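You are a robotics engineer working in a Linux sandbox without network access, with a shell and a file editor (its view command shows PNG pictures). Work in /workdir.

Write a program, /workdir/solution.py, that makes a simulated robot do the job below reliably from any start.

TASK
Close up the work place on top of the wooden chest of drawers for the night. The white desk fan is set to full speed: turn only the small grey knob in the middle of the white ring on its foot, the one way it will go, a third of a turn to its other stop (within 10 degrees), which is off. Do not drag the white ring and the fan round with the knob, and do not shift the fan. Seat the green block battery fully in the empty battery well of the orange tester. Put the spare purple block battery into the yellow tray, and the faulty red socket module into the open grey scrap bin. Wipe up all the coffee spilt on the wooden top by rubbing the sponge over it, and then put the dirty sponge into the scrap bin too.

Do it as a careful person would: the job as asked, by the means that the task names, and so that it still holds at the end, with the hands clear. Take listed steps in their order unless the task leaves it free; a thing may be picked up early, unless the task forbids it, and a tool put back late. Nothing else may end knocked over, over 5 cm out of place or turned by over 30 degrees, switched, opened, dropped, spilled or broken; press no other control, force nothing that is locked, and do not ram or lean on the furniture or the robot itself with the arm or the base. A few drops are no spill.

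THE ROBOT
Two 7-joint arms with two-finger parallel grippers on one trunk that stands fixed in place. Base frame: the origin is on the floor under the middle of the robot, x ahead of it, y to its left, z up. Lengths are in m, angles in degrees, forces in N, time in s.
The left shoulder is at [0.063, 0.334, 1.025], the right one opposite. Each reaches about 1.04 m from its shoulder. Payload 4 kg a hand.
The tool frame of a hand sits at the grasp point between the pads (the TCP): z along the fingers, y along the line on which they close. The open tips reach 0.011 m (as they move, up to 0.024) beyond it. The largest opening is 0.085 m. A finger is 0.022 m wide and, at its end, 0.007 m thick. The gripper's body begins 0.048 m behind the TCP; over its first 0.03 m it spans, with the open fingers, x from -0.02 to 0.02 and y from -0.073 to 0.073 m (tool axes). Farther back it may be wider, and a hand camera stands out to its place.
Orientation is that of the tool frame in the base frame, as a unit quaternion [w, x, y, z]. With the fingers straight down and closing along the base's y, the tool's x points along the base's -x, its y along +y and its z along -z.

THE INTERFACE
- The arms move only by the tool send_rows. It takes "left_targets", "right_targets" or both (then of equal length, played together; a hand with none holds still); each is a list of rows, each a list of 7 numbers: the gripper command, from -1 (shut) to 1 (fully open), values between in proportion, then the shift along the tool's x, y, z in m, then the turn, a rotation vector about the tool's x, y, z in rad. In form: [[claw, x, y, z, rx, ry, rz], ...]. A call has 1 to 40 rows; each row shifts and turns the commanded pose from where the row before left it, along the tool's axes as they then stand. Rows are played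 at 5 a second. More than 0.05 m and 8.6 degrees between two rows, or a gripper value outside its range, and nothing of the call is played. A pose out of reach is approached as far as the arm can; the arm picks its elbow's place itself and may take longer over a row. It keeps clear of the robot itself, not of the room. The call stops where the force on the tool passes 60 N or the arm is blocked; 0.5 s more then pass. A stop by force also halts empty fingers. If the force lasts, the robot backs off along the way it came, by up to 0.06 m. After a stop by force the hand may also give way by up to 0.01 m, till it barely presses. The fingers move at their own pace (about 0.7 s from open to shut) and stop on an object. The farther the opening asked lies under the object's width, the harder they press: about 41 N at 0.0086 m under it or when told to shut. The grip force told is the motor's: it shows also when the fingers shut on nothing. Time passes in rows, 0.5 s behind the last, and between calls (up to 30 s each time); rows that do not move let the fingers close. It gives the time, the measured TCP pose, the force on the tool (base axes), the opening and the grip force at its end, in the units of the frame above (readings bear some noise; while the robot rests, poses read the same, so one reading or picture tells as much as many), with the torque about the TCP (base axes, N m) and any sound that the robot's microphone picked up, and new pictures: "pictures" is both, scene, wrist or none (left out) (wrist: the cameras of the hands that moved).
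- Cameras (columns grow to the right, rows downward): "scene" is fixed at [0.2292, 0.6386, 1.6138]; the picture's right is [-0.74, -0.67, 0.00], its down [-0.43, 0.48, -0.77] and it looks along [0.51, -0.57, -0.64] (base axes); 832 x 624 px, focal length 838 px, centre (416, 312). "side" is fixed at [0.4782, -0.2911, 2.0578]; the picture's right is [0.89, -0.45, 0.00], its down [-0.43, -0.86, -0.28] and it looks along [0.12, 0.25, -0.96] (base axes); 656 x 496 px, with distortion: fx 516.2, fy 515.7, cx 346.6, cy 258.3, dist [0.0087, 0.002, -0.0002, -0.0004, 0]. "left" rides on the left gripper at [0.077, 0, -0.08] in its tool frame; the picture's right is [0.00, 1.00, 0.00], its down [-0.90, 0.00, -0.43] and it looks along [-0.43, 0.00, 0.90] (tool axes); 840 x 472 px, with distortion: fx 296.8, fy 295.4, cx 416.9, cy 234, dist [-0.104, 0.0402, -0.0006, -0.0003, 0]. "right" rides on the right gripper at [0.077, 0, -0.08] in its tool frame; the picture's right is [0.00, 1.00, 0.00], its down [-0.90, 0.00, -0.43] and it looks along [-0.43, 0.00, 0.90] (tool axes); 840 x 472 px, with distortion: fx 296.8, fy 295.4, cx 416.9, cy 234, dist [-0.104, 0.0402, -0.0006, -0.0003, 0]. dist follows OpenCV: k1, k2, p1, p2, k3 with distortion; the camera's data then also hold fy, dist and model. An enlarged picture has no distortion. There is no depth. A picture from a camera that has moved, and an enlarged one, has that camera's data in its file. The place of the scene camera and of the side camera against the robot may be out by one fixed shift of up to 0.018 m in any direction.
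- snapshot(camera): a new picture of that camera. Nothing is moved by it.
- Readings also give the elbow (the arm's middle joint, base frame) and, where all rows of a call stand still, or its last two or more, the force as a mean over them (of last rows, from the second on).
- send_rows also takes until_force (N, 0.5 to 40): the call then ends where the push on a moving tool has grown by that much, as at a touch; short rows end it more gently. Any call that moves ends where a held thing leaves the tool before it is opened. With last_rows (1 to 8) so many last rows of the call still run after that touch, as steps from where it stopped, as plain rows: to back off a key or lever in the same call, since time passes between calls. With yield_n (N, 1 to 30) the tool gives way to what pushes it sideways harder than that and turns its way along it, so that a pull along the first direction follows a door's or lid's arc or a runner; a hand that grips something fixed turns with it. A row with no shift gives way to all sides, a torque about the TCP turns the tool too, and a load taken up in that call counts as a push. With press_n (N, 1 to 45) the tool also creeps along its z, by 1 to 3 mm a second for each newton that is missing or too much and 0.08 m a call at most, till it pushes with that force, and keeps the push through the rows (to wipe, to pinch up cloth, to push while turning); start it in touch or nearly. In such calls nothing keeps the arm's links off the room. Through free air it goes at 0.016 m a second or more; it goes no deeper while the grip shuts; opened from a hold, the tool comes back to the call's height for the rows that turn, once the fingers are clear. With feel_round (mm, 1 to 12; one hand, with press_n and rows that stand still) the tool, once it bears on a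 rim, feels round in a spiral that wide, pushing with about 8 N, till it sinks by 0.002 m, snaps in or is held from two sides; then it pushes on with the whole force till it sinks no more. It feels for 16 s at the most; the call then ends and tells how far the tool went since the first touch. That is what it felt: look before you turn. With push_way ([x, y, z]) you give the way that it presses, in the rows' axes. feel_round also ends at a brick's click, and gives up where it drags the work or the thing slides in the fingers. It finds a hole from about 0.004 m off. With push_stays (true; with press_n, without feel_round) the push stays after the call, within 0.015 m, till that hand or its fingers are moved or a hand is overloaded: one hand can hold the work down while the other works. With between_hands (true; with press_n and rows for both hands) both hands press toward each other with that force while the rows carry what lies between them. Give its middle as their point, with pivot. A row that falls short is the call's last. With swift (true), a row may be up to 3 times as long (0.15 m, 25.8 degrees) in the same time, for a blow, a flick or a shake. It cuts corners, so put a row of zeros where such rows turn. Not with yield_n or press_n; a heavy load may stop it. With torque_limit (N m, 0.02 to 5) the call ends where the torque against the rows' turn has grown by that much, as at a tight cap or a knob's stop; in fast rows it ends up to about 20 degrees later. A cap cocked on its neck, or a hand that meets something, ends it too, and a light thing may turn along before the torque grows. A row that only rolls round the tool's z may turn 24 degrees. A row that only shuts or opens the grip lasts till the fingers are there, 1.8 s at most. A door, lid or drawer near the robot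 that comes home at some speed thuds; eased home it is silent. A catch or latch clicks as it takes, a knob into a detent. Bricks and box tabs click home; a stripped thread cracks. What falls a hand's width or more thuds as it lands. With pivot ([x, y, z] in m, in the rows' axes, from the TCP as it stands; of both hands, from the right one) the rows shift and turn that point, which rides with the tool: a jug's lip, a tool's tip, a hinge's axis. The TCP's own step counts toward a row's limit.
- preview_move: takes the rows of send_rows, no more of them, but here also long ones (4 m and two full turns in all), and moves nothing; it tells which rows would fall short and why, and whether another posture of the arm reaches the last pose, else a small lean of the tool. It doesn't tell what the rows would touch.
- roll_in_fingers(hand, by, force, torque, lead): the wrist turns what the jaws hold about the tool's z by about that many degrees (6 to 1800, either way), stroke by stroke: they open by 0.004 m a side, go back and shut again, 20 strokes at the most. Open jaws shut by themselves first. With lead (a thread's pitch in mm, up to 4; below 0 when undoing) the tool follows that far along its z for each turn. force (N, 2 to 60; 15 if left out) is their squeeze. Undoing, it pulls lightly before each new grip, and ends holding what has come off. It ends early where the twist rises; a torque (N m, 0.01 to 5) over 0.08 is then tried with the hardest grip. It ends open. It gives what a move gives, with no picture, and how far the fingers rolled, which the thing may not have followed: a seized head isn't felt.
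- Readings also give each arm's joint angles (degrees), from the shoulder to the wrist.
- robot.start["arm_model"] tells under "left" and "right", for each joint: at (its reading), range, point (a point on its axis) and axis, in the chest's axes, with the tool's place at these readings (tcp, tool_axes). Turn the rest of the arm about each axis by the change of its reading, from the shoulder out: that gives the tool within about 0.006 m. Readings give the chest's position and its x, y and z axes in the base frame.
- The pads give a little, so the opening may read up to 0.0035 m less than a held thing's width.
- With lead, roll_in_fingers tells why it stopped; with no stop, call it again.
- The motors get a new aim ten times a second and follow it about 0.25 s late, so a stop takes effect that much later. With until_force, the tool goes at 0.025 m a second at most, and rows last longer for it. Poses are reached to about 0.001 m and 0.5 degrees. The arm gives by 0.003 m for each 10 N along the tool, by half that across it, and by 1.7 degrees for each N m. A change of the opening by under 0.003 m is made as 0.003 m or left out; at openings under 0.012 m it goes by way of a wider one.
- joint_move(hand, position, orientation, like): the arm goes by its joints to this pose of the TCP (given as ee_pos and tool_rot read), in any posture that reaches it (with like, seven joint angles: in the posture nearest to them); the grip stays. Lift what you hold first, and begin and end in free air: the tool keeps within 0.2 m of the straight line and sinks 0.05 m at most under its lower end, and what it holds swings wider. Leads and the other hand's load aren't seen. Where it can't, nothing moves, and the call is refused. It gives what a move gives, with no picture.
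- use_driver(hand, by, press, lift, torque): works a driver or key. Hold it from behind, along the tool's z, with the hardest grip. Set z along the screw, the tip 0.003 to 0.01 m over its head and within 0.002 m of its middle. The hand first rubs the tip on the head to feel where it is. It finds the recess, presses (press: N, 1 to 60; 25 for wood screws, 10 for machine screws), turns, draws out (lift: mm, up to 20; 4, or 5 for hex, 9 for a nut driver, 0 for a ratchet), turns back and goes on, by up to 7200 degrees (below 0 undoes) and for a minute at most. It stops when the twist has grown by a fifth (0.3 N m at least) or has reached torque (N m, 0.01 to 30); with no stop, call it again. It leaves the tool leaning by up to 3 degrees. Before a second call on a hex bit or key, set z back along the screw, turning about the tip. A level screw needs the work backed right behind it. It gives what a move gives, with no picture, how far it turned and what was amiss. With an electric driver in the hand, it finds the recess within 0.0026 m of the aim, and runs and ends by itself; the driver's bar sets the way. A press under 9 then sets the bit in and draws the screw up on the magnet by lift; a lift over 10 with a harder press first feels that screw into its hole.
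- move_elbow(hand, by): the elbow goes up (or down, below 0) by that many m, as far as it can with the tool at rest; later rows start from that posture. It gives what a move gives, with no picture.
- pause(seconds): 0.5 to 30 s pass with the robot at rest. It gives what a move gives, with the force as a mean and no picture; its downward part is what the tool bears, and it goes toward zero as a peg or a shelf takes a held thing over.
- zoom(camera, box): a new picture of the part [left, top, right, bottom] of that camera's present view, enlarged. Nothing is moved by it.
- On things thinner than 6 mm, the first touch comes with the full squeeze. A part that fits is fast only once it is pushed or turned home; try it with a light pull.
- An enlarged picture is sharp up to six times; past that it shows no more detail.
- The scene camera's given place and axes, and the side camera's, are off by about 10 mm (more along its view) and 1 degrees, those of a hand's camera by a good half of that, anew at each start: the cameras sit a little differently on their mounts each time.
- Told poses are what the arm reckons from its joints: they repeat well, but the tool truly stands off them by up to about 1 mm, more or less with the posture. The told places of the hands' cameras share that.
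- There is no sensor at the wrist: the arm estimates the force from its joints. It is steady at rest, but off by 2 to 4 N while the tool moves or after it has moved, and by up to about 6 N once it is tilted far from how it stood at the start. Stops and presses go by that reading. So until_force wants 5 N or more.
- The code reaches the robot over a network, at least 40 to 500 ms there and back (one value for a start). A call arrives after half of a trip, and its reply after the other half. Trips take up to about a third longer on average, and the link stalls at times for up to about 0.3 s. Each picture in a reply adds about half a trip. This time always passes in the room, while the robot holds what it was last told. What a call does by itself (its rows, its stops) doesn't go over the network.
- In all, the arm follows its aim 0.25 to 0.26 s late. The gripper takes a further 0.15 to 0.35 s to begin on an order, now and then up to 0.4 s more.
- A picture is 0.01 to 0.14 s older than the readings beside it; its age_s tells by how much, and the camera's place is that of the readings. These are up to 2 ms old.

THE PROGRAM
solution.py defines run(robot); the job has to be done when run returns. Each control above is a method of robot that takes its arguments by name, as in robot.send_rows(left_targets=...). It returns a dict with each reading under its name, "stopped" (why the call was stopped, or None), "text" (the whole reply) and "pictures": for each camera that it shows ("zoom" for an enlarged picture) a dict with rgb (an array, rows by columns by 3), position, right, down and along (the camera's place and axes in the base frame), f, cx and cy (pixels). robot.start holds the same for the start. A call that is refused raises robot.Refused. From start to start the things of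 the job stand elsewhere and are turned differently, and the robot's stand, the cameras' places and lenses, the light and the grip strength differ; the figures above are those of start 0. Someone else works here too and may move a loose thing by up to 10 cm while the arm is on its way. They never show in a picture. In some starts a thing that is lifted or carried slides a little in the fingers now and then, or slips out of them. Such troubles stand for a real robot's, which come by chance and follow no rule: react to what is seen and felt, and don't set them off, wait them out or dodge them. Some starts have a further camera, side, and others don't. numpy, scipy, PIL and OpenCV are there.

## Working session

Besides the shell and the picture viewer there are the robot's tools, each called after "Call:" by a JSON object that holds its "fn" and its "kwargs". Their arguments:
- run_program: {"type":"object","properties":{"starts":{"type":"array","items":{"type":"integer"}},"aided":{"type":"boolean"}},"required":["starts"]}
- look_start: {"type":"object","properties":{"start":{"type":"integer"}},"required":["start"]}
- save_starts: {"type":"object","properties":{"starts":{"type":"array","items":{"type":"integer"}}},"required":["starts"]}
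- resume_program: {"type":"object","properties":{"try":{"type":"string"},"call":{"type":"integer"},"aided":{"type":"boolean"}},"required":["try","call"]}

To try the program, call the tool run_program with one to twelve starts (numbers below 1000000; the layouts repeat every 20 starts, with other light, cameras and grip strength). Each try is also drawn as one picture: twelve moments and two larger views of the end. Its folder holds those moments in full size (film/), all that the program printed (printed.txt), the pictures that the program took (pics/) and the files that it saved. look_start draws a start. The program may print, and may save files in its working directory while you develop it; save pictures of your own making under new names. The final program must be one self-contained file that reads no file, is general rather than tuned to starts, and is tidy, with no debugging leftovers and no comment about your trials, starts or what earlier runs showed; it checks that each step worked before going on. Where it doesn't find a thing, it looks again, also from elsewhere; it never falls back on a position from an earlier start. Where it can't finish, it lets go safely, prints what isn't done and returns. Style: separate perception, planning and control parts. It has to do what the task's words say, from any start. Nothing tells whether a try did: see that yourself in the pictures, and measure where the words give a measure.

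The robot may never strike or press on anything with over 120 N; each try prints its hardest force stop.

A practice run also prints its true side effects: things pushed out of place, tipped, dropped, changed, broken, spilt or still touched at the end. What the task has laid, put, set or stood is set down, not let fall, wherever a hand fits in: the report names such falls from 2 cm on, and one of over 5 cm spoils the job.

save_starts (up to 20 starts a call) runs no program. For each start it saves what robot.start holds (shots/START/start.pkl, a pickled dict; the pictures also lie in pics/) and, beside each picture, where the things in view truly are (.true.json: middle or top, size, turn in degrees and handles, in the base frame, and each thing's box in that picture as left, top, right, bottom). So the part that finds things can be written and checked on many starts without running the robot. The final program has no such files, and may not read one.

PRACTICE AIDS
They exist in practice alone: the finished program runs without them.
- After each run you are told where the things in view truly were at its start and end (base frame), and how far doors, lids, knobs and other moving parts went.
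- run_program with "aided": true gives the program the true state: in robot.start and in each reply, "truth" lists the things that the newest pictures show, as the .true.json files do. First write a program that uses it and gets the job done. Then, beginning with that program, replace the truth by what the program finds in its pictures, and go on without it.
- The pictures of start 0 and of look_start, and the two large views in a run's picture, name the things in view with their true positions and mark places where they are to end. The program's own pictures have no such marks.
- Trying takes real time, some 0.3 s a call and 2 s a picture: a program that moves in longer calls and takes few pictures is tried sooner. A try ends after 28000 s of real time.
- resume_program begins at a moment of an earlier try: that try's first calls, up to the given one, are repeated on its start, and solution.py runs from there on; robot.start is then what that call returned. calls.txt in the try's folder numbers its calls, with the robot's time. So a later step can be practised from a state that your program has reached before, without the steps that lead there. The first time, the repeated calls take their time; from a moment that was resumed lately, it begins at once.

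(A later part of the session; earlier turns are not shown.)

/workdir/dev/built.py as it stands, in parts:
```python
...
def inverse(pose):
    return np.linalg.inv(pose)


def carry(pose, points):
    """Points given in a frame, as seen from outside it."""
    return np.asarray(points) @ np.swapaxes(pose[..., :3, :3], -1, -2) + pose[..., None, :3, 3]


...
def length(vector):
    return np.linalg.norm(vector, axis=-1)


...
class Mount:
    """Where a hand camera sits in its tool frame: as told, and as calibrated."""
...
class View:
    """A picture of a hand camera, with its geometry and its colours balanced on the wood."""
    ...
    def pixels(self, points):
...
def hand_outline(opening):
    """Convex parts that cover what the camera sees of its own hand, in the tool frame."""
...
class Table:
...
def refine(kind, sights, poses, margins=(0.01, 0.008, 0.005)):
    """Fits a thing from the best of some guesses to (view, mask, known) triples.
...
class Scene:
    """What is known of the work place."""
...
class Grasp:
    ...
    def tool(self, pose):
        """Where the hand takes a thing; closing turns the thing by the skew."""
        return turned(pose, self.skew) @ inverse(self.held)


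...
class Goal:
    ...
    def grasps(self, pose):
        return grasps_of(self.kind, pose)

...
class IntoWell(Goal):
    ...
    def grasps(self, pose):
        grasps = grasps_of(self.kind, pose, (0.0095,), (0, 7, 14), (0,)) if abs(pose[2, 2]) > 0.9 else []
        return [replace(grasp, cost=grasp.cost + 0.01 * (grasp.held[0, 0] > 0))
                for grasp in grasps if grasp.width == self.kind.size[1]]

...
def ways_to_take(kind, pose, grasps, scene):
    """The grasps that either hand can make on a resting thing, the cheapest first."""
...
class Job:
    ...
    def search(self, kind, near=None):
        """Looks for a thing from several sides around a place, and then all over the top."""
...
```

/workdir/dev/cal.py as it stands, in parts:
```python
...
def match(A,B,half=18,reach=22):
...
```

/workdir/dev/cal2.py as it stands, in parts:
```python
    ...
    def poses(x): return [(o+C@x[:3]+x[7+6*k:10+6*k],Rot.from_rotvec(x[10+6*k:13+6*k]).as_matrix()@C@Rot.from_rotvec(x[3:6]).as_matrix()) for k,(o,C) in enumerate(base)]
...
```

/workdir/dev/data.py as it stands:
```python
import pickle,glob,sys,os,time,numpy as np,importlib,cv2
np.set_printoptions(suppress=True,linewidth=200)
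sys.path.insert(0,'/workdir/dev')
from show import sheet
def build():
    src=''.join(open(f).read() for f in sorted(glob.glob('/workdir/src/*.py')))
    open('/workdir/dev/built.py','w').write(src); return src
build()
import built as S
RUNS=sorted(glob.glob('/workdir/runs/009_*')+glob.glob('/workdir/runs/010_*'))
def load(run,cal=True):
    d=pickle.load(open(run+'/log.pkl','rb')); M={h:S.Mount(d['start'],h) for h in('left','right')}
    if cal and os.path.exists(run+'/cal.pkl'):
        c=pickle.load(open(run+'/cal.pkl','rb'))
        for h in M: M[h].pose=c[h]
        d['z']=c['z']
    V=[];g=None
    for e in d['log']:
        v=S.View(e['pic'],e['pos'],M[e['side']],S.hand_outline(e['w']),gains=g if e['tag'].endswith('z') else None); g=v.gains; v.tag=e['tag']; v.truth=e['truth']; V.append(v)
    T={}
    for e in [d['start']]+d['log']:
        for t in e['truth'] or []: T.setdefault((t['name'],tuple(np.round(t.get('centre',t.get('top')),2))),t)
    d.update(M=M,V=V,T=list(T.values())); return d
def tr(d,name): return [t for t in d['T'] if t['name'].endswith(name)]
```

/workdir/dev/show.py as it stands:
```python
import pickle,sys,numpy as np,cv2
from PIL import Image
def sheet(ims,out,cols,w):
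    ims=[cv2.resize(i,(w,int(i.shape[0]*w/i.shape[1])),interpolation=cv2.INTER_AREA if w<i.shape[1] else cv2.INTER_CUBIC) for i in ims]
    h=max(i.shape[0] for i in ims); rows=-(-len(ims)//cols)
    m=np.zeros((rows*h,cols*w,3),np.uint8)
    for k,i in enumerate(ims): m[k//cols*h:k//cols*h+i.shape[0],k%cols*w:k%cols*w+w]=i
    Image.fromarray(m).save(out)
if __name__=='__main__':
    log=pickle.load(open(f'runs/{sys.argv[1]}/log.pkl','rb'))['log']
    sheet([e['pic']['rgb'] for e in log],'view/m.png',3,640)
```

Call:
{"fn": "run_program", "kwargs": {"starts": [120,121,122,123,124,126], "aided": true}}

```text
start 120: the program ran to its end; ended at 254 s after 144 calls; force stops 0; side effects: sponge was laid on the spill, not wiped over it; picture: runs/011_start120/film.png
truly, at the start (base frame, m): desk fan speed dial middle [0.697, -0.413, 0.887], turned to 120.0 degrees (shut 0.0, open 120.0); block battery middle [0.578, -0.325, 0.848], turned 152.0 degrees; battery well top [0.681, -0.115, 0.86], turned 180.0 degrees; block battery middle [0.761, -0.236, 0.848], turned 14.0 degrees; parts tray middle [0.84, -0.07, 0.848], turned -90.0 degrees; socket module middle [0.596, 0.055, 0.849], turned -31.0 degrees; scrap bin middle [0.868, 0.187, 0.902], turned -162.0 degrees; sponge middle [0.671, 0.314, 0.856]; desk fan vanes middle [0.725, -0.42, 1.105], turned to 47469.7 degrees (shut 0.0, open 180.0); tester switch middle [0.624, -0.074, 0.881], slid to 0.0 (shut 0.0, open 0.016); continuity tester middle [0.65, -0.09, 0.861], turned 180.0 degrees
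truly, at the end (base frame, m): desk fan speed dial middle [0.697, -0.413, 0.887], turned to 0.0 degrees (shut 0.0, open 120.0); block battery middle [0.682, -0.116, 0.872], turned -178.0 degrees; battery well top [0.681, -0.115, 0.86], turned -180.0 degrees; block battery middle [0.861, -0.059, 0.85], turned 95.0 degrees; parts tray middle [0.84, -0.07, 0.848], turned -90.0 degrees; socket module middle [0.907, 0.162, 0.853], turned -19.0 degrees; scrap bin middle [0.868, 0.187, 0.902], turned -162.0 degrees; sponge middle [0.671, 0.314, 0.856]; desk fan vanes middle [0.725, -0.42, 1.105], turned to 391175.1 degrees (shut 0.0, open 180.0); kitchen scale tare button middle [0.584, 0.415, 0.859], slid to -0.0 (shut 0.0, open 0.002); desk fan middle [0.765, -0.431, 1.039], turned -105.0 degrees; kitchen scale middle [0.67, 0.47, 0.849], turned -90.0 degrees; tester switch middle [0.624, -0.074, 0.881], slid to 0.0 (shut 0.0, open 0.016); continuity tester middle [0.65, -0.09, 0.861], turned -180.0 degrees
truly, parts that move: desk fan speed dial turns from 0 (shut) to 120 (open) degrees: 120 at the start, 0 to 120 on the way, 0 at the end; desk fan vanes turns from 0 (shut) to 180 (open) degrees: 47469.7 at the start, 47469.7 to 391175 on the way, 391175 at the end; tester switch slides from 0 (shut) to 16 (open) mm: 0 at the start, 0 to 0 on the way, 0 at the end; kitchen scale tare button slides from 0 (shut) to 2 (open) mm: -0 at the start, -0 to -0 on the way, -0 at the end; top left drawer unit drawer slides from 0 (shut) to 353 (open) mm: 0 at the start, 0 to 0 on the way, 0 at the end; silver terminal screw turns from 0 (shut) to 720 (open) degrees: 0 at the start, 0 to 0 on the way, -0 at the end; brass terminal screw turns from 0 (shut) to 720 (open) degrees: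 0 at the start, 0 to 0 on the way, -0 at the end; top right drawer unit drawer slides from 0 (shut) to 353 (open) mm: 0 at the start, 0 to 0 on the way, 0 at the end
Not done: wipe no way was found to take the sponge
Not done: scrap_sponge the sponge could not be taken

start 121: the program ran to its end; ended at 379 s after 190 calls; force stops 0; side effects: none; picture: runs/011_start121/film.png
truly, at the start (base frame, m): desk fan speed dial middle [0.697, -0.463, 0.887], turned to 120.0 degrees (shut 0.0, open 120.0); block battery middle [0.622, -0.218, 0.848], turned -5.0 degrees; battery well top [0.681, -0.165, 0.86], turned 180.0 degrees; block battery middle [0.68, -0.055, 0.848], turned 89.0 degrees; parts tray middle [0.84, -0.12, 0.848], turned -90.0 degrees; socket module middle [0.597, -0.026, 0.849], turned 168.0 degrees; scrap bin middle [0.865, 0.096, 0.902], turned 105.0 degrees; sponge middle [0.599, 0.192, 0.856]; tester switch middle [0.624, -0.124, 0.881], slid to 0.0 (shut 0.0, open 0.016)
truly, at the end (base frame, m): desk fan speed dial middle [0.697, -0.463, 0.887], turned to 0.0 degrees (shut 0.0, open 120.0); block battery middle [0.681, -0.165, 0.868], turned -179.0 degrees; battery well top [0.681, -0.165, 0.86], turned 180.0 degrees; block battery middle [0.853, -0.143, 0.85], turned 44.0 degrees; parts tray middle [0.84, -0.12, 0.848], turned -90.0 degrees; socket module middle [0.936, 0.083, 0.853], turned 131.0 degrees; scrap bin middle [0.865, 0.096, 0.902], turned 105.0 degrees; sponge middle [0.917, 0.088, 0.88]; desk fan vanes middle [0.724, -0.471, 1.105], turned to 464036.6 degrees (shut 0.0, open 180.0); kitchen scale tare button middle [0.584, 0.365, 0.859], slid to -0.0 (shut 0.0, open 0.002); kitchen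 scale middle [0.67, 0.42, 0.849], turned -90.0 degrees; desk fan middle [0.764, -0.482, 1.039], turned -105.0 degrees; tester switch middle [0.624, -0.124, 0.881], slid to 0.0 (shut 0.0, open 0.016); continuity tester middle [0.65, -0.14, 0.861], turned 180.0 degrees; parts bin middle [0.7, 0.78, 1.16], turned -90.0 degrees
truly, parts that move: desk fan speed dial turns from 0 (shut) to 120 (open) degrees: 120 at the start, -0 to 120 on the way, 0 at the end; tester switch slides from 0 (shut) to 16 (open) mm: 0 at the start, 0 to 0 on the way, 0 at the end; desk fan vanes turns from 0 (shut) to 180 (open) degrees: 103217 at the start, 103217 to 464037 on the way, 464037 at the end; kitchen scale tare button slides from 0 (shut) to 2 (open) mm: -0 at the start, -0 to -0 on the way, -0 at the end; top left drawer unit drawer slides from 0 (shut) to 353 (open) mm: 0 at the start, 0 to 0 on the way, 0 at the end; brass terminal screw turns from 0 (shut) to 720 (open) degrees: 0 at the start, 0 to 0 on the way, 0 at the end; silver terminal screw turns from 0 (shut) to 720 (open) degrees: 0 at the start, 0 to 0 on the way, 0 at the end; top right drawer unit drawer slides from 0 (shut) to 353 (open) mm: 0 at the start, 0 to 0 on the way, 0 at the end
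solution.py:1955: RuntimeWarning: invalid value encountered in arccos
  return f"{type(t.goal).__name__} {t.grasp.side} w{t.grasp.width*1000:.0f} p{np.degrees(np.arccos(min(1,abs(h[2,2])))):.0f} sk{t.grasp.skew} L{np.degrees(np.arccos(-t.release.pose[2,2])):.0f} c{t.cost*1000:.0f} f{t.release.fall*1000:.0f} at {t.release.pose[:3,3].round(3)}"

start 122: the program ran to its end; ended at 381 s after 195 calls; force stops 0; side effects: none; picture: runs/011_start122/film.png
truly, at the start (base frame, m): desk fan speed dial middle [0.747, -0.413, 0.887], turned to 120.0 degrees (shut 0.0, open 120.0); block battery middle [0.617, -0.373, 0.848], turned -159.0 degrees; battery well top [0.731, -0.115, 0.86], turned 180.0 degrees; block battery middle [0.778, -0.237, 0.848], turned -23.0 degrees; parts tray middle [0.89, -0.07, 0.848], turned -90.0 degrees; socket module middle [0.612, 0.055, 0.849], turned -114.0 degrees; scrap bin middle [0.916, 0.137, 0.902], turned 4.0 degrees; sponge middle [0.629, 0.271, 0.856]
truly, at the end (base frame, m): desk fan speed dial middle [0.747, -0.413, 0.887], turned to 0.0 degrees (shut 0.0, open 120.0); block battery middle [0.617, -0.373, 0.848], turned -159.0 degrees; battery well top [0.731, -0.115, 0.86], turned 180.0 degrees; block battery middle [0.904, -0.093, 0.85], turned 23.0 degrees; parts tray middle [0.89, -0.07, 0.848], turned -90.0 degrees; socket module middle [0.949, 0.133, 0.866], turned -171.0 degrees; scrap bin middle [0.916, 0.137, 0.902], turned 4.0 degrees; sponge middle [0.648, 0.131, 0.856]; desk fan vanes middle [0.774, -0.421, 1.105], turned to 504731.5 degrees (shut 0.0, open 180.0); kitchen scale tare button middle [0.634, 0.415, 0.859], slid to -0.0 (shut 0.0, open 0.002); kitchen scale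 middle [0.72, 0.47, 0.849], turned -90.0 degrees; desk fan middle [0.815, -0.431, 1.039], turned -105.0 degrees; tester switch middle [0.674, -0.074, 0.881], slid to 0.0 (shut 0.0, open 0.016)
truly, parts that move: desk fan speed dial turns from 0 (shut) to 120 (open) degrees: 120 at the start, 0 to 120 on the way, 0 at the end; desk fan vanes turns from 0 (shut) to 180 (open) degrees: 103428 at the start, 103428 to 504732 on the way, 504732 at the end; tester switch slides from 0 (shut) to 16 (open) mm: 0 at the start, 0 to 0 on the way, 0 at the end; kitchen scale tare button slides from 0 (shut) to 2 (open) mm: -0 at the start, -0 to -0 on the way, -0 at the end; top left drawer unit drawer slides from 0 (shut) to 353 (open) mm: 0 at the start, 0 to 0 on the way, 0 at the end; silver terminal screw turns from 0 (shut) to 720 (open) degrees: 0 at the start, 0 to 0 on the way, 0 at the end; brass terminal screw turns from 0 (shut) to 720 (open) degrees: 0 at the start, 0 to 0 on the way, 0 at the end; top right drawer unit drawer slides from 0 (shut) to 353 (open) mm: 0 at the start, 0 to 0 on the way, 0 at the end
Not done: seat_battery no way was found to take the green battery
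Not done: scrap_sponge the sponge could not be taken

start 123: the program ran to its end; ended at 328 s after 188 calls; force stops 0; side effects: socket module was let fall 3 cm into its place; picture: runs/011_start123/film.png
truly, at the start (base frame, m): desk fan speed dial middle [0.697, -0.413, 0.887], turned to 120.0 degrees (shut 0.0, open 120.0); block battery middle [0.581, -0.347, 0.848], turned 107.0 degrees; battery well top [0.681, -0.115, 0.86], turned 180.0 degrees; block battery middle [0.735, -0.219, 0.848], turned -91.0 degrees; parts tray middle [0.84, -0.07, 0.848], turned -90.0 degrees; socket module middle [0.795, -0.21, 0.849], turned -90.0 degrees; scrap bin middle [0.917, 0.126, 0.902], turned 179.0 degrees; sponge middle [0.685, 0.247, 0.856]; tester switch middle [0.624, -0.074, 0.881], slid to 0.0 (shut 0.0, open 0.016); continuity tester middle [0.65, -0.09, 0.861], turned 180.0 degrees
truly, at the end (base frame, m): desk fan speed dial middle [0.697, -0.413, 0.887], turned to 0.0 degrees (shut 0.0, open 120.0); block battery middle [0.682, -0.116, 0.872], turned 180.0 degrees; battery well top [0.681, -0.115, 0.86], turned 180.0 degrees; block battery middle [0.858, -0.058, 0.85], turned -76.0 degrees; parts tray middle [0.84, -0.07, 0.848], turned -90.0 degrees; socket module middle [0.923, 0.116, 0.853], turned -91.0 degrees; scrap bin middle [0.918, 0.125, 0.902], turned 179.0 degrees; sponge middle [0.598, 0.232, 0.856]; desk fan vanes middle [0.724, -0.421, 1.105], turned to 440878.7 degrees (shut 0.0, open 180.0); kitchen scale tare button middle [0.584, 0.415, 0.859], slid to -0.0 (shut 0.0, open 0.002); desk fan middle [0.765, -0.432, 1.039], turned -105.0 degrees; kitchen scale middle [0.67, 0.47, 0.849], turned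 -90.0 degrees; tester switch middle [0.624, -0.074, 0.881], slid to 0.0 (shut 0.0, open 0.016); continuity tester middle [0.65, -0.09, 0.861], turned 180.0 degrees
truly, parts that move: desk fan speed dial turns from 0 (shut) to 120 (open) degrees: 120 at the start, 0 to 120 on the way, 0 at the end; tester switch slides from 0 (shut) to 16 (open) mm: 0 at the start, 0 to 0 on the way, 0 at the end; desk fan vanes turns from 0 (shut) to 180 (open) degrees: 102754 at the start, 102754 to 440879 on the way, 440879 at the end; kitchen scale tare button slides from 0 (shut) to 2 (open) mm: -0 at the start, -0 to -0 on the way, -0 at the end; top left drawer unit drawer slides from 0 (shut) to 353 (open) mm: 0 at the start, 0 to 0 on the way, 0 at the end; top right drawer unit drawer slides from 0 (shut) to 353 (open) mm: 0 at the start, 0 to 0 on the way, 0 at the end; brass terminal screw turns from 0 (shut) to 720 (open) degrees: 0 at the start, 0 to 0 on the way, 0 at the end; silver terminal screw turns from 0 (shut) to 720 (open) degrees: 0 at the start, 0 to 0 on the way, 0 at the end
solution.py:1955: RuntimeWarning: invalid value encountered in arccos
  return f"{type(t.goal).__name__} {t.grasp.side} w{t.grasp.width*1000:.0f} p{np.degrees(np.arccos(min(1,abs(h[2,2])))):.0f} sk{t.grasp.skew} L{np.degrees(np.arccos(-t.release.pose[2,2])):.0f} c{t.cost*1000:.0f} f{t.release.fall*1000:.0f} at {t.release.pose[:3,3].round(3)}"
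Not done: scrap_sponge the sponge could not be taken

start 124: the program ran to its end; ended at 303 s after 163 calls; force stops 0; side effects: none; picture: runs/011_start124/film.png
truly, at the start (base frame, m): desk fan speed dial middle [0.697, -0.413, 0.887], turned to 120.0 degrees (shut 0.0, open 120.0); block battery middle [0.582, -0.229, 0.848], turned 175.0 degrees; battery well top [0.681, -0.115, 0.86], turned 180.0 degrees; block battery middle [0.661, -0.205, 0.848], turned 170.0 degrees; parts tray middle [0.84, -0.07, 0.848], turned -90.0 degrees; socket module middle [0.68, 0.028, 0.849], turned -158.0 degrees; scrap bin middle [0.865, 0.145, 0.902], turned -98.0 degrees; sponge middle [0.58, 0.284, 0.856]; kitchen scale tare button middle [0.584, 0.415, 0.859], slid to -0.0 (shut 0.0, open 0.002); tester switch middle [0.624, -0.074, 0.881], slid to 0.0 (shut 0.0, open 0.016)
truly, at the end (base frame, m): desk fan speed dial middle [0.697, -0.413, 0.887], turned to 0.0 degrees (shut 0.0, open 120.0); block battery middle [0.582, -0.229, 0.848], turned 175.0 degrees; battery well top [0.681, -0.115, 0.86], turned 180.0 degrees; block battery middle [0.829, -0.1, 0.85], turned 154.0 degrees; parts tray middle [0.84, -0.07, 0.848], turned -90.0 degrees; socket module middle [0.929, 0.138, 0.853], turned -149.0 degrees; scrap bin middle [0.865, 0.145, 0.902], turned -98.0 degrees; sponge middle [0.887, 0.148, 0.871]; desk fan vanes middle [0.724, -0.421, 1.105], turned to 439484.0 degrees (shut 0.0, open 180.0); kitchen scale tare button middle [0.584, 0.415, 0.859], slid to -0.0 (shut 0.0, open 0.002); desk fan middle [0.765, -0.432, 1.039], turned -105.0 degrees; kitchen scale middle [0.67, 0.47, 0.849], turned -90.0 degrees; tester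 switch middle [0.624, -0.074, 0.881], slid to 0.0 (shut 0.0, open 0.016); continuity tester middle [0.65, -0.09, 0.861], turned 180.0 degrees
truly, parts that move: desk fan speed dial turns from 0 (shut) to 120 (open) degrees: 120 at the start, 0 to 120 on the way, 0 at the end; kitchen scale tare button slides from 0 (shut) to 2 (open) mm: -0 at the start, -0 to -0 on the way, -0 at the end; tester switch slides from 0 (shut) to 16 (open) mm: 0 at the start, 0 to 0 on the way, 0 at the end; desk fan vanes turns from 0 (shut) to 180 (open) degrees: 103428 at the start, 103428 to 439484 on the way, 439484 at the end; top left drawer unit drawer slides from 0 (shut) to 353 (open) mm: 0 at the start, 0 to 0 on the way, 0 at the end; brass terminal screw turns from 0 (shut) to 720 (open) degrees: 0 at the start, 0 to 0 on the way, 0 at the end; silver terminal screw turns from 0 (shut) to 720 (open) degrees: 0 at the start, 0 to 0 on the way, 0 at the end; top right drawer unit drawer slides from 0 (shut) to 353 (open) mm: 0 at the start, 0 to 0 on the way, 0 at the end
Not done: seat_battery no way was found to take the green battery

start 126: the program ran to its end; ended at 331 s after 218 calls; force stops 0; side effects: sponge was laid on the spill, not wiped over it; socket module was let fall 3 cm into its place; picture: runs/011_start126/film.png
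truly, at the start (base frame, m): desk fan speed dial middle [0.747, -0.413, 0.887], turned to 120.0 degrees (shut 0.0, open 120.0); block battery middle [0.615, -0.35, 0.848], turned 5.0 degrees; battery well top [0.731, -0.115, 0.86], turned 180.0 degrees; block battery middle [0.609, -0.237, 0.848], turned -55.0 degrees; parts tray middle [0.89, -0.07, 0.848], turned -90.0 degrees; socket module middle [0.758, -0.201, 0.849], turned 77.0 degrees; scrap bin middle [0.956, 0.163, 0.902], turned 177.0 degrees; sponge middle [0.664, 0.292, 0.856]
truly, at the end (base frame, m): desk fan speed dial middle [0.747, -0.413, 0.887], turned to 0.1 degrees (shut 0.0, open 120.0); block battery middle [0.73, -0.114, 0.868], turned -180.0 degrees; battery well top [0.731, -0.115, 0.86], turned 180.0 degrees; block battery middle [0.879, -0.1, 0.85], turned -24.0 degrees; parts tray middle [0.89, -0.07, 0.848], turned -90.0 degrees; socket module middle [0.987, 0.245, 0.855], turned -94.0 degrees; scrap bin middle [0.956, 0.163, 0.902], turned 177.0 degrees; sponge middle [0.647, 0.232, 0.856]; desk fan vanes middle [0.774, -0.421, 1.105], turned to 412474.6 degrees (shut 0.0, open 180.0); kitchen scale tare button middle [0.634, 0.415, 0.859], slid to -0.0 (shut 0.0, open 0.002); kitchen scale middle [0.72, 0.47, 0.849], turned -90.0 degrees; desk fan middle [0.814, -0.432, 1.039], turned -105.0 degrees; tester switch middle [0.674, -0.074, 0.881], slid to -0.0 (shut 0.0, open 0.016)
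truly, parts that move: desk fan speed dial turns from 0 (shut) to 120 (open) degrees: 120 at the start, 0.1 to 120 on the way, 0.1 at the end; desk fan vanes turns from 0 (shut) to 180 (open) degrees: 102459 at the start, 102459 to 412475 on the way, 412475 at the end; tester switch slides from 0 (shut) to 16 (open) mm: 0 at the start, 0 to 0 on the way, -0 at the end; kitchen scale tare button slides from 0 (shut) to 2 (open) mm: -0 at the start, -0 to -0 on the way, -0 at the end; top left drawer unit drawer slides from 0 (shut) to 353 (open) mm: 0 at the start, 0 to 0 on the way, 0 at the end; top right drawer unit drawer slides from 0 (shut) to 353 (open) mm: 0 at the start, 0 to 0 on the way, 0 at the end; silver terminal screw turns from 0 (shut) to 720 (open) degrees: 0 at the start, 0 to 0 on the way, 0 at the end; brass terminal screw turns from 0 (shut) to 720 (open) degrees: 0 at the start, 0 to 0 on the way, 0 at the end
solution.py:1955: RuntimeWarning: invalid value encountered in arccos
  return f"{type(t.goal).__name__} {t.grasp.side} w{t.grasp.width*1000:.0f} p{np.degrees(np.arccos(min(1,abs(h[2,2])))):.0f} sk{t.grasp.skew} L{np.degrees(np.arccos(-t.release.pose[2,2])):.0f} c{t.cost*1000:.0f} f{t.release.fall*1000:.0f} at {t.release.pose[:3,3].round(3)}"
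Not done: wipe no way was found to take the sponge
Not done: scrap_sponge the sponge could not be taken
```

```bash
cd /workdir; cat > dev/L.sh <<'E'
#!/bin/bash
# L.sh run [from-pattern] : log without plain moves
f=$(ls -d /workdir/runs/*$1 | tail -1)/log.txt
awk -v p="${2:-.}" -v q="${3:-ZZZZ}" '$0~p{on=1} $0~q{on=0} on' $f | grep -E -v '^\S+ +\. ' | sed 's/array//g; s/np.float64//g; s/  */ /g' | cut -c1-${W:-220}
E
chmod +x dev/L.sh; dev/L.sh 120; echo; dev/L.sh 121 wipe; grep -h STOP runs/011*/log.txt | cut -c1-200
```

```text
[50|21] ===== switch_fan_off
[61|26] knob [ 0.6974 -0.4141 0.877 ] 127.96000000000001 45.04 -6.999999999999986
[97|48] knob [ 0.6972 -0.4143 0.877 ] 5.240000000000016 -12.24 -6.999999999999986
[100|49] ===== seat_battery
[100|49] plan green battery IntoWell right w26 p7 sk0 L7 c5 f0 at [ 0.68 -0.115 0.905]
[102|51] seen green battery 0.03 True ('err', ([0.4, 0.1, 1.5]), -0.6, 'tilt', 0)
[104|53] seen green battery 0.0 True ('err', ([0.2, 0.2, 1.5]), -0.2, 'tilt', 0)
[106|55] seen green battery None True ('err', ([-0.2, -0. , 1.5]), 0.7, 'tilt', 0)
[115|61] held green battery (([ 1.8, -0. , -5.1]), ([-0. , -1.2, -0. ])) true (([ 0.2, -0. , 0.6]), 'tilt', 1, 0)
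[115|61] container tester False (([0., 0., 0.]), ([0., 0., 0.])) ('err', ([ 1. , -0. , -2.5]), 0.1, 'tilt', 0)
[119|64] release False (([0.4, 0.5, 0.6]), ([-0. , 0. , 0.2])) true {'centre': [0.682, -0.114, 0.878], 'yaw': -180.0, 'tilt': 1, 'foot_top_z': [0.869, 0.887]}
[121|68] after {'centre': [0.682, -0.116, 0.872], 'yaw': -178.0, 'tilt': 9, 'foot_top_z': [0.86, 0.884]}
[121|68] ===== store_spare
[121|68] plan purple battery IntoTray right w48 p30 sk12 L30 c20 f0 at [ 0.851 -0.06 0.872]
[126|70] seen purple battery 0.03 True ('err', ([-0.7, -0. , 1.5]), 0.3, 'tilt', 0)
[127|72] seen purple battery 0.0 True ('err', ([-0.7, -0.4, 1.5]), 0.3, 'tilt', 0)
[130|74] seen purple battery None True ('err', ([-0.2, -0.2, 1.5]), -0.0, 'tilt', 0)
[140|81] held purple battery (([-1.6, -0. , 3.6]), ([ 0., 25., -0.])) true (([1. , 1.6, 2.4]), 'tilt', 0, 0)
[140|81] container tray True (([-1.5, -0.4, 0. ]), ([0. , 0. , 0.2])) ('err', ([-0.9, -0.5, 1. ]), 0.2, 'tilt', 0)
[142|83] release False (([ 0.2, -0.2, 0.3]), ([-0.2, 0.1, -0.3])) true {'centre': [0.861, -0.059, 0.851], 'yaw': 94.0, 'tilt': 0, 'foot_top_z': [0.842, 0.86]}
[145|87] after {'centre': [0.861, -0.059, 0.85], 'yaw': 95.0, 'tilt': 0, 'foot_top_z': [0.842, 0.859]}
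[145|87] ===== scrap_module
[145|87] plan red module IntoBin left w22 p15 sk0 L36 c15 f11 at [0.907 0.17 0.886]
[154|91] seen red module 0.03 True ('err', ([-0.6, 0. , 1.5]), 0.1, 'tilt', 0)
[156|93] seen red module 0.0 True ('err', ([-1.3, 0.1, 1.5]), -0.4, 'tilt', 0)
[158|95] seen red module None True ('err', ([-1.5, 0.2, 1.5]), -0.4, 'tilt', 0)
[167|101] held red module None true (([0.9, 0.2, 1.6]), 'tilt', 23, 23)
[167|101] container scrap bin True (([ 4.5, -15. , 0. ]), ([ 0. , 0. , 179.8])) ('err', ([ 4.5, -13.7, 1.5]), -0.2, 'tilt', 0)
[178|104] release False (([-1.3, 1.1, 1. ]), ([ 0. , -0. , -0.1])) true {'centre': [0.904, 0.167, 0.866], 'yaw': -19.0, 'tilt': 23, 'foot_top_z': [0.847, 0.884]}
[182|108] after {'centre': [0.907, 0.162, 0.853], 'yaw': -19.0, 'tilt': 0, 'foot_top_z': [0.844, 0.863]}
[182|108] ===== wipe
[182|108] plan sponge ForWiping left w60 p0 sk0 L0 c6 f0 at [0.61 0.088 0.872]
[187|111] seen sponge 0.03 True ('err', ([13., 13., 15.]), -31.1, 'tilt', None)
[188|113] ===== scrap_sponge
[188|113] plan sponge IntoBin left w32 p90 sk0 L45 c37 f40 at [0.91 0.144 0.942]
[201|117] seen sponge 0.03 True ('err', ([-2.7, 0.5, 1. ]), 1.7, 'tilt', None)
[202|119] plan sponge IntoBin left w60 p30 sk0 L26 c28 f25 at [0.852 0.152 0.909]
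[211|123] seen sponge 0.03 True ('err', ([-17.6, 4.6, 15. ]), 31.8, 'tilt', None)
[212|125] plan sponge IntoBin left w32 p90 sk0 L41 c33 f34 at [0.905 0.148 0.942]
[220|127] seen sponge 0.03 True ('err', ([-59.6, 78.4, 1. ]), -40.0, 'tilt', None)
[222|130] plan sponge IntoBin left w60 p30 sk0 L26 c26 f25 at [0.852 0.152 0.909]
[231|132] seen sponge 0.03 True ('err', ([0.2, 1.8, 1. ]), 0.0, 'tilt', None)
[232|134] plan sponge IntoBin left w60 p30 sk0 L26 c28 f25 at [0.852 0.152 0.909]
[237|136] seen sponge 0.03 True ('err', ([-4.9, 9.5, 15. ]), -32.1, 'tilt', None)
[238|138] plan sponge IntoBin left w32 p90 sk0 L45 c37 f40 at [0.91 0.144 0.942]
[246|140] seen sponge 0.03 True ('err', ([-2.6, 0.6, 1. ]), 0.3, 'tilt', None)
[254|144] real 776 cpu 23

[272|141] ===== wipe
[272|141] plan sponge ForWiping left w60 p24 sk0 L24 c10 f0 at [0.634 0.022 0.875]
[280|144] seen sponge 0.03 True ('err', ([ 2.8, -0.1, 1.3]), -0.9, 'tilt', None)
[282|146] seen sponge 0.0 True ('err', ([ 3.1, -0.9, 1.3]), 2.1, 'tilt', None)
[285|148] seen sponge None True ('err', ([ 3. , -0.5, 1.3]), 0.5, 'tilt', None)
[290|151] strokes 5 12
[296|153] press False -0.00017701456955399042 [0.5, 1.0, 4.6]
[306|158] press False -7.701456955400143e-05 [1.1, 0.4, 4.7]
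[316|163] press False 0.00022298543044596553 [-0.1, 0.2, 4.8]
[326|168] press False 0.00022298543044596553 [0.7, -0.5, 4.2]
[340|174] press False 0.0009229854304459995 [0.2, -0.3, 6.6]
[349|181] coffee left [] 0
[349|181] ===== scrap_sponge
[349|181] plan on IntoBin left w60 p24 sk0 L36 c44 f47 at [0.902 0.093 0.922]
[359|183] held sponge (([-0.3, -0. , 1.7]), ([-0. , -1.7, -0. ])) true (([-3.4, 0.1, 8. ]), 'tilt', None, 46)
[359|183] container scrap bin True (([-11.4, -26.6, 0. ]), ([ 0. , 0. , -11.7])) ('err', ([-10.1, -27.3, 1.8]), -11.5, 'tilt', 0)
[368|185] release False (([-0.4, 1. , -1.1]), ([-0.1, -0.1, 0.1])) true {'centre': [0.918, 0.089, 0.901], 'top_z': 0.945}
[373|189] after {'centre': [0.917, 0.088, 0.88], 'top_z': 0.911}
[378|190] real 1500 cpu 16
```

```bash
cd /workdir; cat >> dev/data.py <<'E'
KIND={k.name:k for k in (S.GREEN,S.PURPLE,S.MODULE,S.SPONGE,S.TRAY,S.TESTER,S.BIN)}
TN={'green battery':'block battery','purple battery':'block battery','red module':'socket module','sponge':'sponge','tray':'parts tray','scrap bin':'scrap bin','tester':'continuity tester'}
class Try:
    def __init__(s,tag):
        s.dir=sorted(glob.glob(f'/workdir/runs/*{tag}'))[-1]; d=s.d=pickle.load(open(s.dir+'/log.pkl','rb'))
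        s.M={h:S.Mount(d['start'],h) for h in('left','right')}
        for h in s.M: s.M[h].pose=d['mounts'][h]
        s.E={e['n']:e for e in d['pics']}; s.table=S.Table(**d['scene']['table']); s.name=s.dir[-12:]
    def view(s,n):
        e=s.E[n]; v=S.View({**e['pic'],'rgb':cv2.imdecode(e['pic']['rgb'],1)},e['pos'],s.M[e['side']],S.hand_outline(e['w']),e['gains']); v.e=e; v.n=n; return v
    def scene(s,n):
        c=s.d['scene']; return S.Scene(s.table,c['fan'],{KIND[k]:p for k,p in s.E[n]['poses'].items()},c['clutter'],c['tray_contents'])
    def truth(s,n,kind,near):
        ts=s.E[n]['truth'].get(TN[kind.name],[]); return min(ts,key=lambda t:S.length(np.array(t['centre'])-near),default=None)
    def find(s,word):
        import re
        return [int(re.match(r'\[\d+\|(\d+)\]',l).group(1)) for l in open(s.dir+'/log.txt') if re.search(word,l)]
def draw(v,pts,col=(255,0,255),im=None):
    im=v.rgb.copy() if im is None else im
    h=cv2.convexHull(v.pixels(pts).astype(np.int32)); cv2.polylines(im,[h],True,col,1); return im
E
cat > dev/v.py <<'E'
from data import *
ims=[]
for a in sys.argv[2:]:
    tag,ns=a.split(':'); T=Try(tag)
    for n in ns.split(','):
        v=T.view(int(n)); im=v.rgb.copy()
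        for k,p in (v.e['poses'] or {}).items(): draw(v,S.carry(p,KIND[k].outline),im=im) if (S.carry(S.inverse(v.camera),S.carry(p,KIND[k].outline))[:,2]>0.03).all() else 0
        if v.e['load']: draw(v,S.carry(v.tool@v.e['held'],KIND[v.e['load']].outline),(0,255,255),im)
        ims.append(im)
sheet(ims,'/workdir/view/m.png',int(sys.argv[1]),1680//int(sys.argv[1]))
E
python3 dev/v.py 3 120:111,117,61,81,101,127 121:144,148,183
```

```text
(no output)
```

View /workdir/view/m.png

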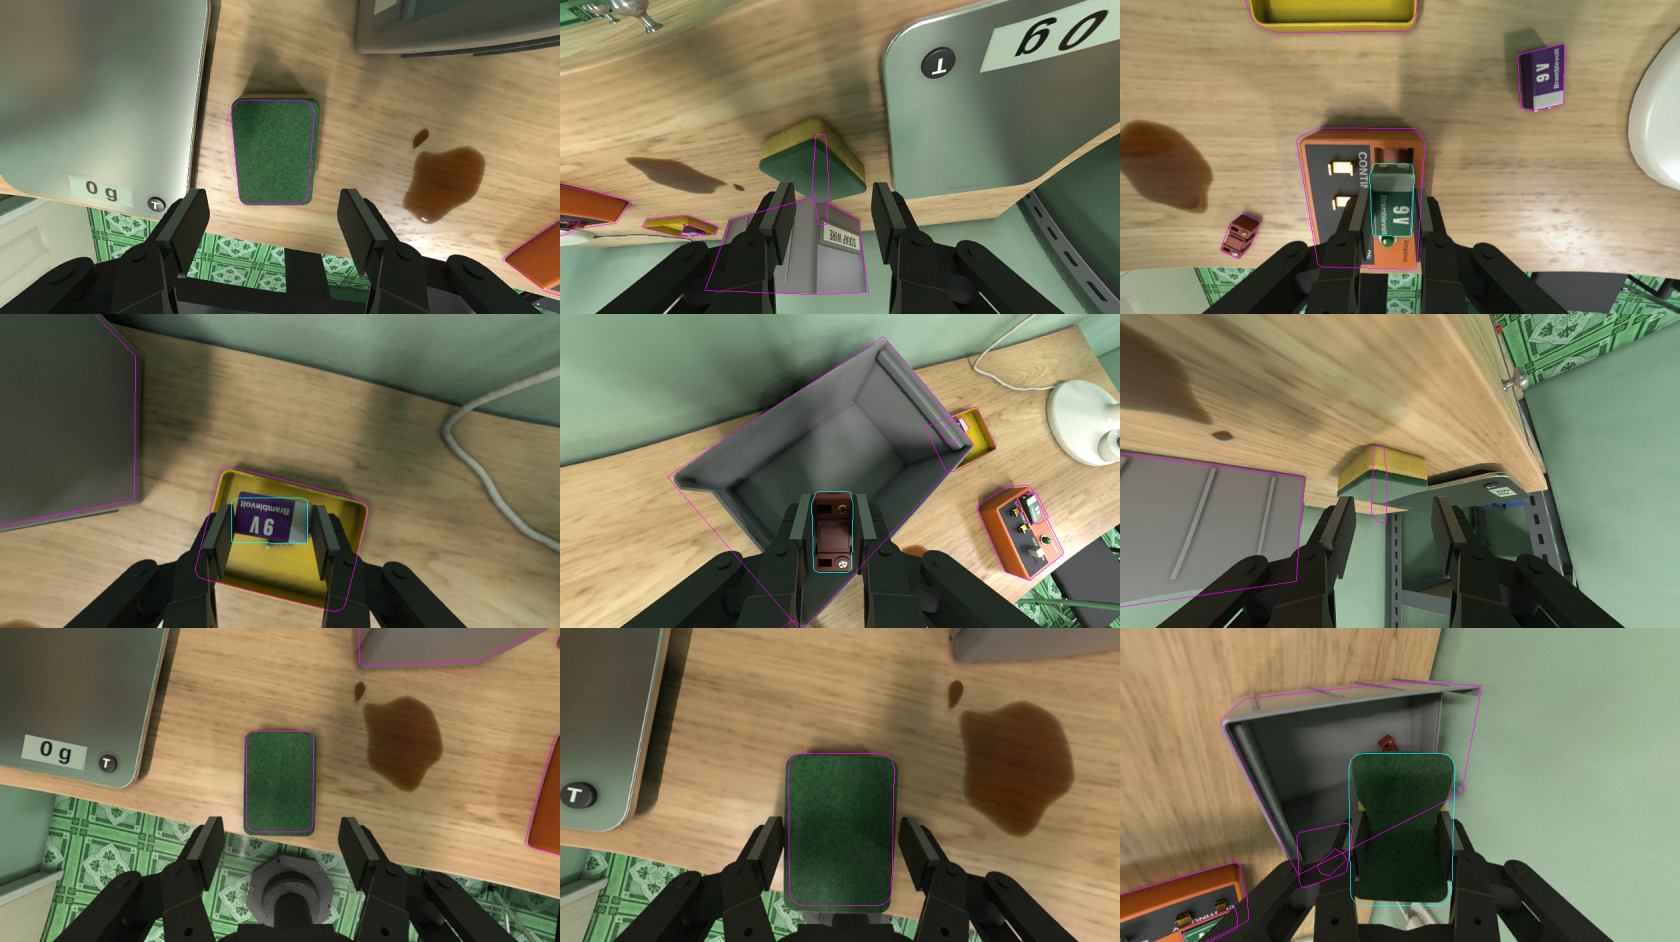

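```bash
cd /workdir; cat > dev/t14.py <<'E'
from data import *
ims=[]
for tag,ns,k in (('120',(111,123,132),S.SPONGE),('121',(144,148),S.SPONGE),('120',(61,),S.GREEN),('120',(81,),S.PURPLE),('120',(101,),S.MODULE)):
    T=Try(tag)
    for n in ns:
        v=T.view(n); sc=T.scene(n); m=k.colour(v); p=sc.poses[k] if k in sc.poses else v.tool@v.e['held']
        im=v.rgb.copy(); e=m&~cv2.erode(m.astype(np.uint8),np.ones((3,3))).astype(bool); im[e]=(255,255,0); im[v.open==0]//=2
        f,mis=S.refine(k,[(v,m,True)],[p],(0.008,0.005)); print(tag,n,mis); draw(v,S.carry(p,k.outline),im=im)
        c=v.pixels(p[None,:3,3])[0]; ims.append(cv2.getRectSubPix(im,(260,260),tuple(c)))
sheet(ims,'view/m.png',4,400)
E
python3 dev/t14.py; grep -h real runs/011*/log.txt
```

```text
120 111 0.0020861505793966797
120 123 0.0024219800988367676
120 132 inf
121 144 0.002284130768326409
121 148 0.0015031284917009417
120 61 0.0009255212850998465
120 81 0.0007953392556084657
120 101 inf
[254|144] real 776 cpu 23
[378|190] real 1500 cpu 16
[381|195] real 1257 cpu 20
[328|188] real 1186 cpu 18
[303|163] real 1467 cpu 14
[331|218] real 998 cpu 20
```

View /workdir/view/m.png

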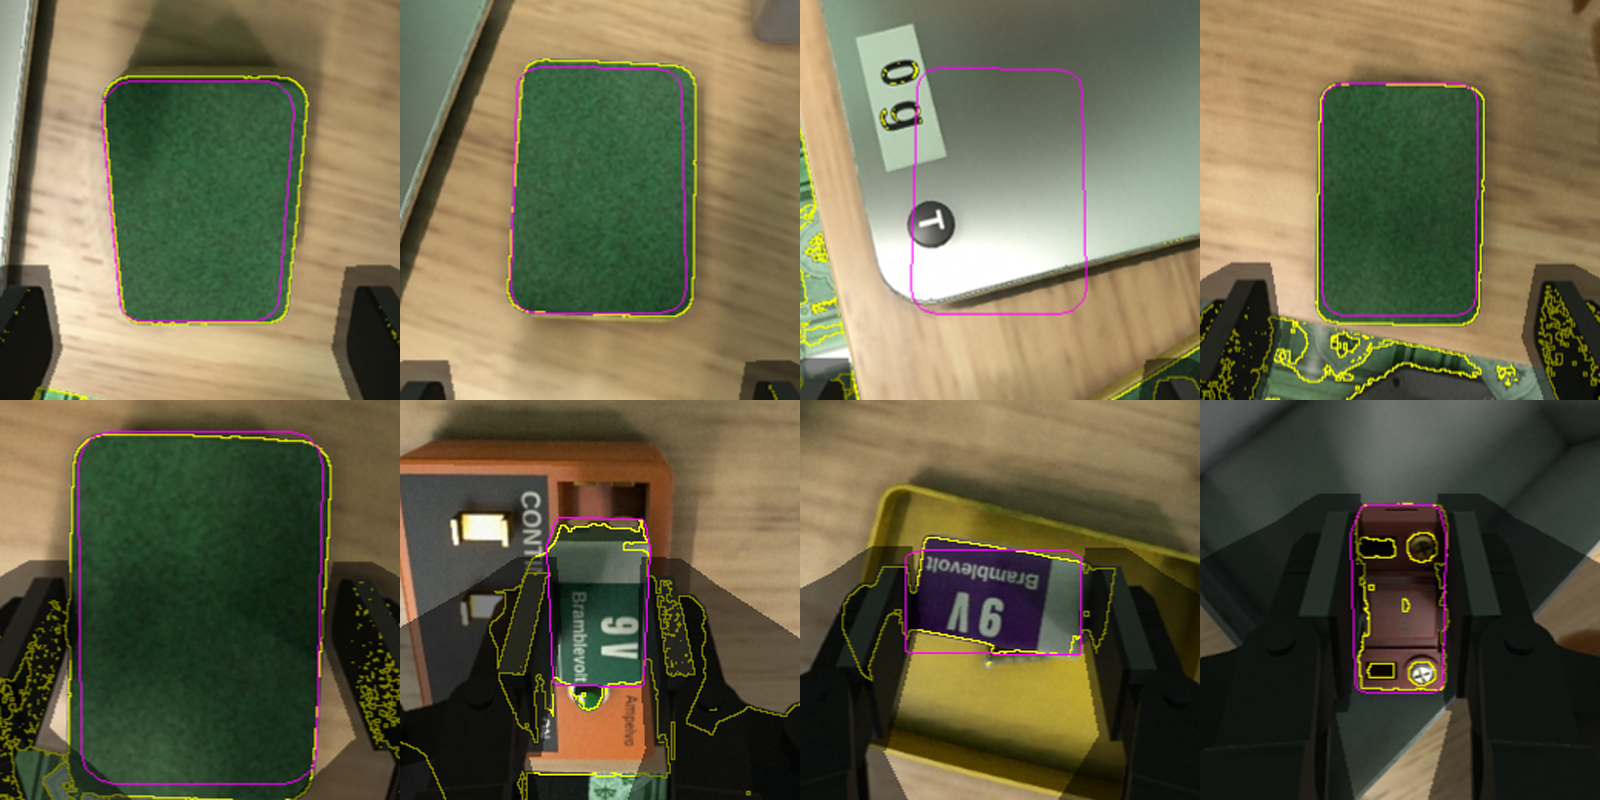

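```bash
cd /workdir; cat > dev/t15.py <<'E'
from data import *
for tag in ('122','124','120'):
    T=Try(tag); n=T.find('knob ')[-1]; sc=T.scene(n); g=S.IntoWell(S.GREEN); p=sc.poses[S.GREEN]
    gs=g.grasps(p); print(tag,sc.table.height,p[:3,3],len(gs),len(S.ways_to_take(S.GREEN,p,gs,sc)))
    for gr in gs[:0]: print(gr.cost)
E
python3 dev/t15.py; python3 dev/v.py 2 120:68 123:$(python3 -c "
import sys; sys.path.insert(0,'dev')
from data import *
print(Try('123').find('after')[0]-1)") 2>&1 | tail -1;  dev/L.sh 123 seat store;  dev/L.sh 123 wipe;  dev/L.sh 126 scrap_mod wipe
```

```text
122 0.8411631339661553 [ 0.61308272 -0.37118146  0.85416313] 0 0
124 0.8406872337172014 [ 0.58291378 -0.22885223  0.85368723] 0 0
120 0.8409955052122147 [ 0.57811122 -0.32431085  0.84949551] 10 7
KeyError: 68
[104|48] ===== seat_battery
[104|48] plan green battery IntoWell right w26 p7 sk0 L7 c5 f0 at [ 0.68 -0.115 0.904]
[107|50] seen green battery 0.03 True ('err', ([0.4, 0.1, 1.4]), 0.3, 'tilt', 0)
[108|52] seen green battery 0.0 True ('err', ([ 0.6, -0.4, 1.4]), -0.0, 'tilt', 0)
[111|54] seen green battery None True ('err', ([ 0.7, -0.7, 1.4]), -0.6, 'tilt', 0)
[122|60] held green battery (([-1.6, -0. , -2.1]), ([ 0., -5., 0.])) true (([-1.2, 0.3, 0.9]), 'tilt', 0, 0)
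[122|60] container tester False (([0., 0., 0.]), ([0., 0., 0.])) ('err', ([ 0.7, 0.2, -2.6]), -0.0, 'tilt', 0)
[125|63] release False (([0.6, 0.7, 0.9]), ([-0. , -0.1, 0.1])) true {'centre': [0.682, -0.114, 0.878], 'yaw': 180.0, 'tilt': 0, 'foot_top_z': [0.869, 0.887]}
[128|67] after {'centre': [0.682, -0.116, 0.872], 'yaw': 180.0, 'tilt': 9, 'foot_top_z': [0.86, 0.884]}
[186|104] ===== wipe
[186|104] plan sponge ForWiping left w60 p0 sk0 L0 c4 f0 at [0.611 0.087 0.872]
[196|108] seen sponge 0.03 True ('err', ([-2.1, -1.9, 0.9]), -0.5, 'tilt', None)
[198|110] seen sponge 0.0 True ('err', ([-2.3, -2. , 0.9]), -0.9, 'tilt', None)
[200|112] seen sponge None True ('err', ([-2. , -2.1, 0.9]), -0.3, 'tilt', None)
[205|115] strokes 2 0
[220|120] press False 0.0008004307357982743 [-0.3, 0.8, 7.8]
[232|125] press False 0.0007004307357983963 [0.6, 0.4, 6.9]
[242|133] coffee left [] 0
[242|133] ===== scrap_sponge
[242|133] plan on OntoTable left w60 p0 sk0 Lnan c74 f0 at [0.598 0.234 0.871]
[245|135] held sponge (([-2.2, 0. , -3.1]), ([ 0. , -17.9, 0. ])) true (([-2.5, 0.1, 8.7]), 'tilt', None, 0)
[248|137] release False (([ 1.6, -1. , 3.1]), ([ 0. , -0.5, -0. ])) true {'centre': [0.597, 0.232, 0.856], 'top_z': 0.872}
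[252|141] after {'centre': [0.598, 0.232, 0.856], 'top_z': 0.872}
[252|141] plan sponge IntoBin left w60 p60 sk0 L38 c56 f48 at [0.93 0.118 0.938]
[260|143] seen sponge 0.03 False ('err', ([0. , 2. , 0.9]), -1.4, 'tilt', None)
[266|148] plan sponge IntoBin left w60 p60 sk0 L38 c56 f48 at [0.93 0.118 0.938]
[271|150] seen sponge 0.03 True ('err', ([-7.5, -2.4, 0.9]), 3.5, 'tilt', None)
[277|155] plan sponge IntoBin left w60 p60 sk0 L38 c56 f48 at [0.93 0.118 0.938]
[282|157] seen sponge 0.03 True ('err', ([-8. , -1.8, 0.9]), 4.6, 'tilt', None)
[288|162] plan sponge IntoBin left w60 p60 sk0 L38 c56 f48 at [0.93 0.118 0.938]
[292|164] seen sponge 0.03 True ('err', ([-5.7, -3.3, 0.9]), -0.7, 'tilt', None)
[300|170] plan sponge IntoBin left w60 p60 sk0 L38 c56 f48 at [0.93 0.118 0.938]
[305|173] seen sponge 0.03 False ('err', ([1.7, 2.1, 0.9]), -2.0, 'tilt', None)
[312|179] plan sponge IntoBin left w60 p60 sk0 L38 c56 f48 at [0.93 0.118 0.938]
[317|181] seen sponge 0.03 True ('err', ([-5.2, -2.8, 0.9]), 0.1, 'tilt', None)
[328|188] real 1186 cpu 18
[169|104] ===== scrap_module
[169|104] plan red module OntoTable right w45 p15 sk0 L15 c89 f0 at [ 0.684 -0.217 0.873]
[172|107] seen red module 0.03 True ('err', ([-0.3, -0.2, 1.2]), 0.4, 'tilt', 0)
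[173|109] seen red module 0.0 True ('err', ([-0.7, 0. , 1.2]), 0.9, 'tilt', 0)
[176|111] seen red module None True ('err', ([-0.5, 0. , 1.2]), 0.3, 'tilt', 0)
[183|116] held red module None true (([ 1.5, -0.1, 1. ]), 'tilt', 0, 1)
[186|118] release False (([ 0.3, -0.2, 0.2]), ([ 0.1, 0. , -0.3])) true {'centre': [0.684, -0.223, 0.851], 'yaw': 0.0, 'tilt': 0, 'foot_top_z': [0.841, 0.86]}
[189|122] after {'centre': [0.684, -0.223, 0.849], 'yaw': 0.0, 'tilt': 0, 'foot_top_z': [0.84, 0.859]}
[189|122] plan red module IntoBin left w22 p45 sk0 L43 c65 f50 at [0.966 0.203 0.931]
[200|126] seen red module 0.03 True ('err', ([1.1, 0.3, 1.2]), -0.1, 'tilt', 0)
[202|128] seen red module 0.0 True ('err', ([2.1, 0.4, 1.2]), -0.1, 'tilt', 0)
[204|130] seen red module None True ('err', ([3.2, 0. , 1.2]), 0.2, 'tilt', 0)
[217|136] held red module (([3.1, 0. , 3.9]), ([-0. , 11.5, -0. ])) true (([ 3.5, -0.1, -1.2]), 'tilt', 88, 87)
[217|136] container scrap bin True (([ 0.6, -0.8, 0. ]), ([ 0. , 0. , -0.4])) ('err', ([-0.8, 0.8, 1.2]), -0.3, 'tilt', 0)
[225|138] release False (([-1.2, 0.6, -0.2]), ([ 0.1, -0.2, -0. ])) true {'centre': [0.985, 0.206, 0.905], 'yaw': 100.0, 'tilt': 88, 'foot_top_z': [0.88, 0.929]}
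[229|142] after {'centre': [0.987, 0.245, 0.855], 'yaw': -94.0, 'tilt': 90, 'foot_top_z': [0.844, 0.866]}
```

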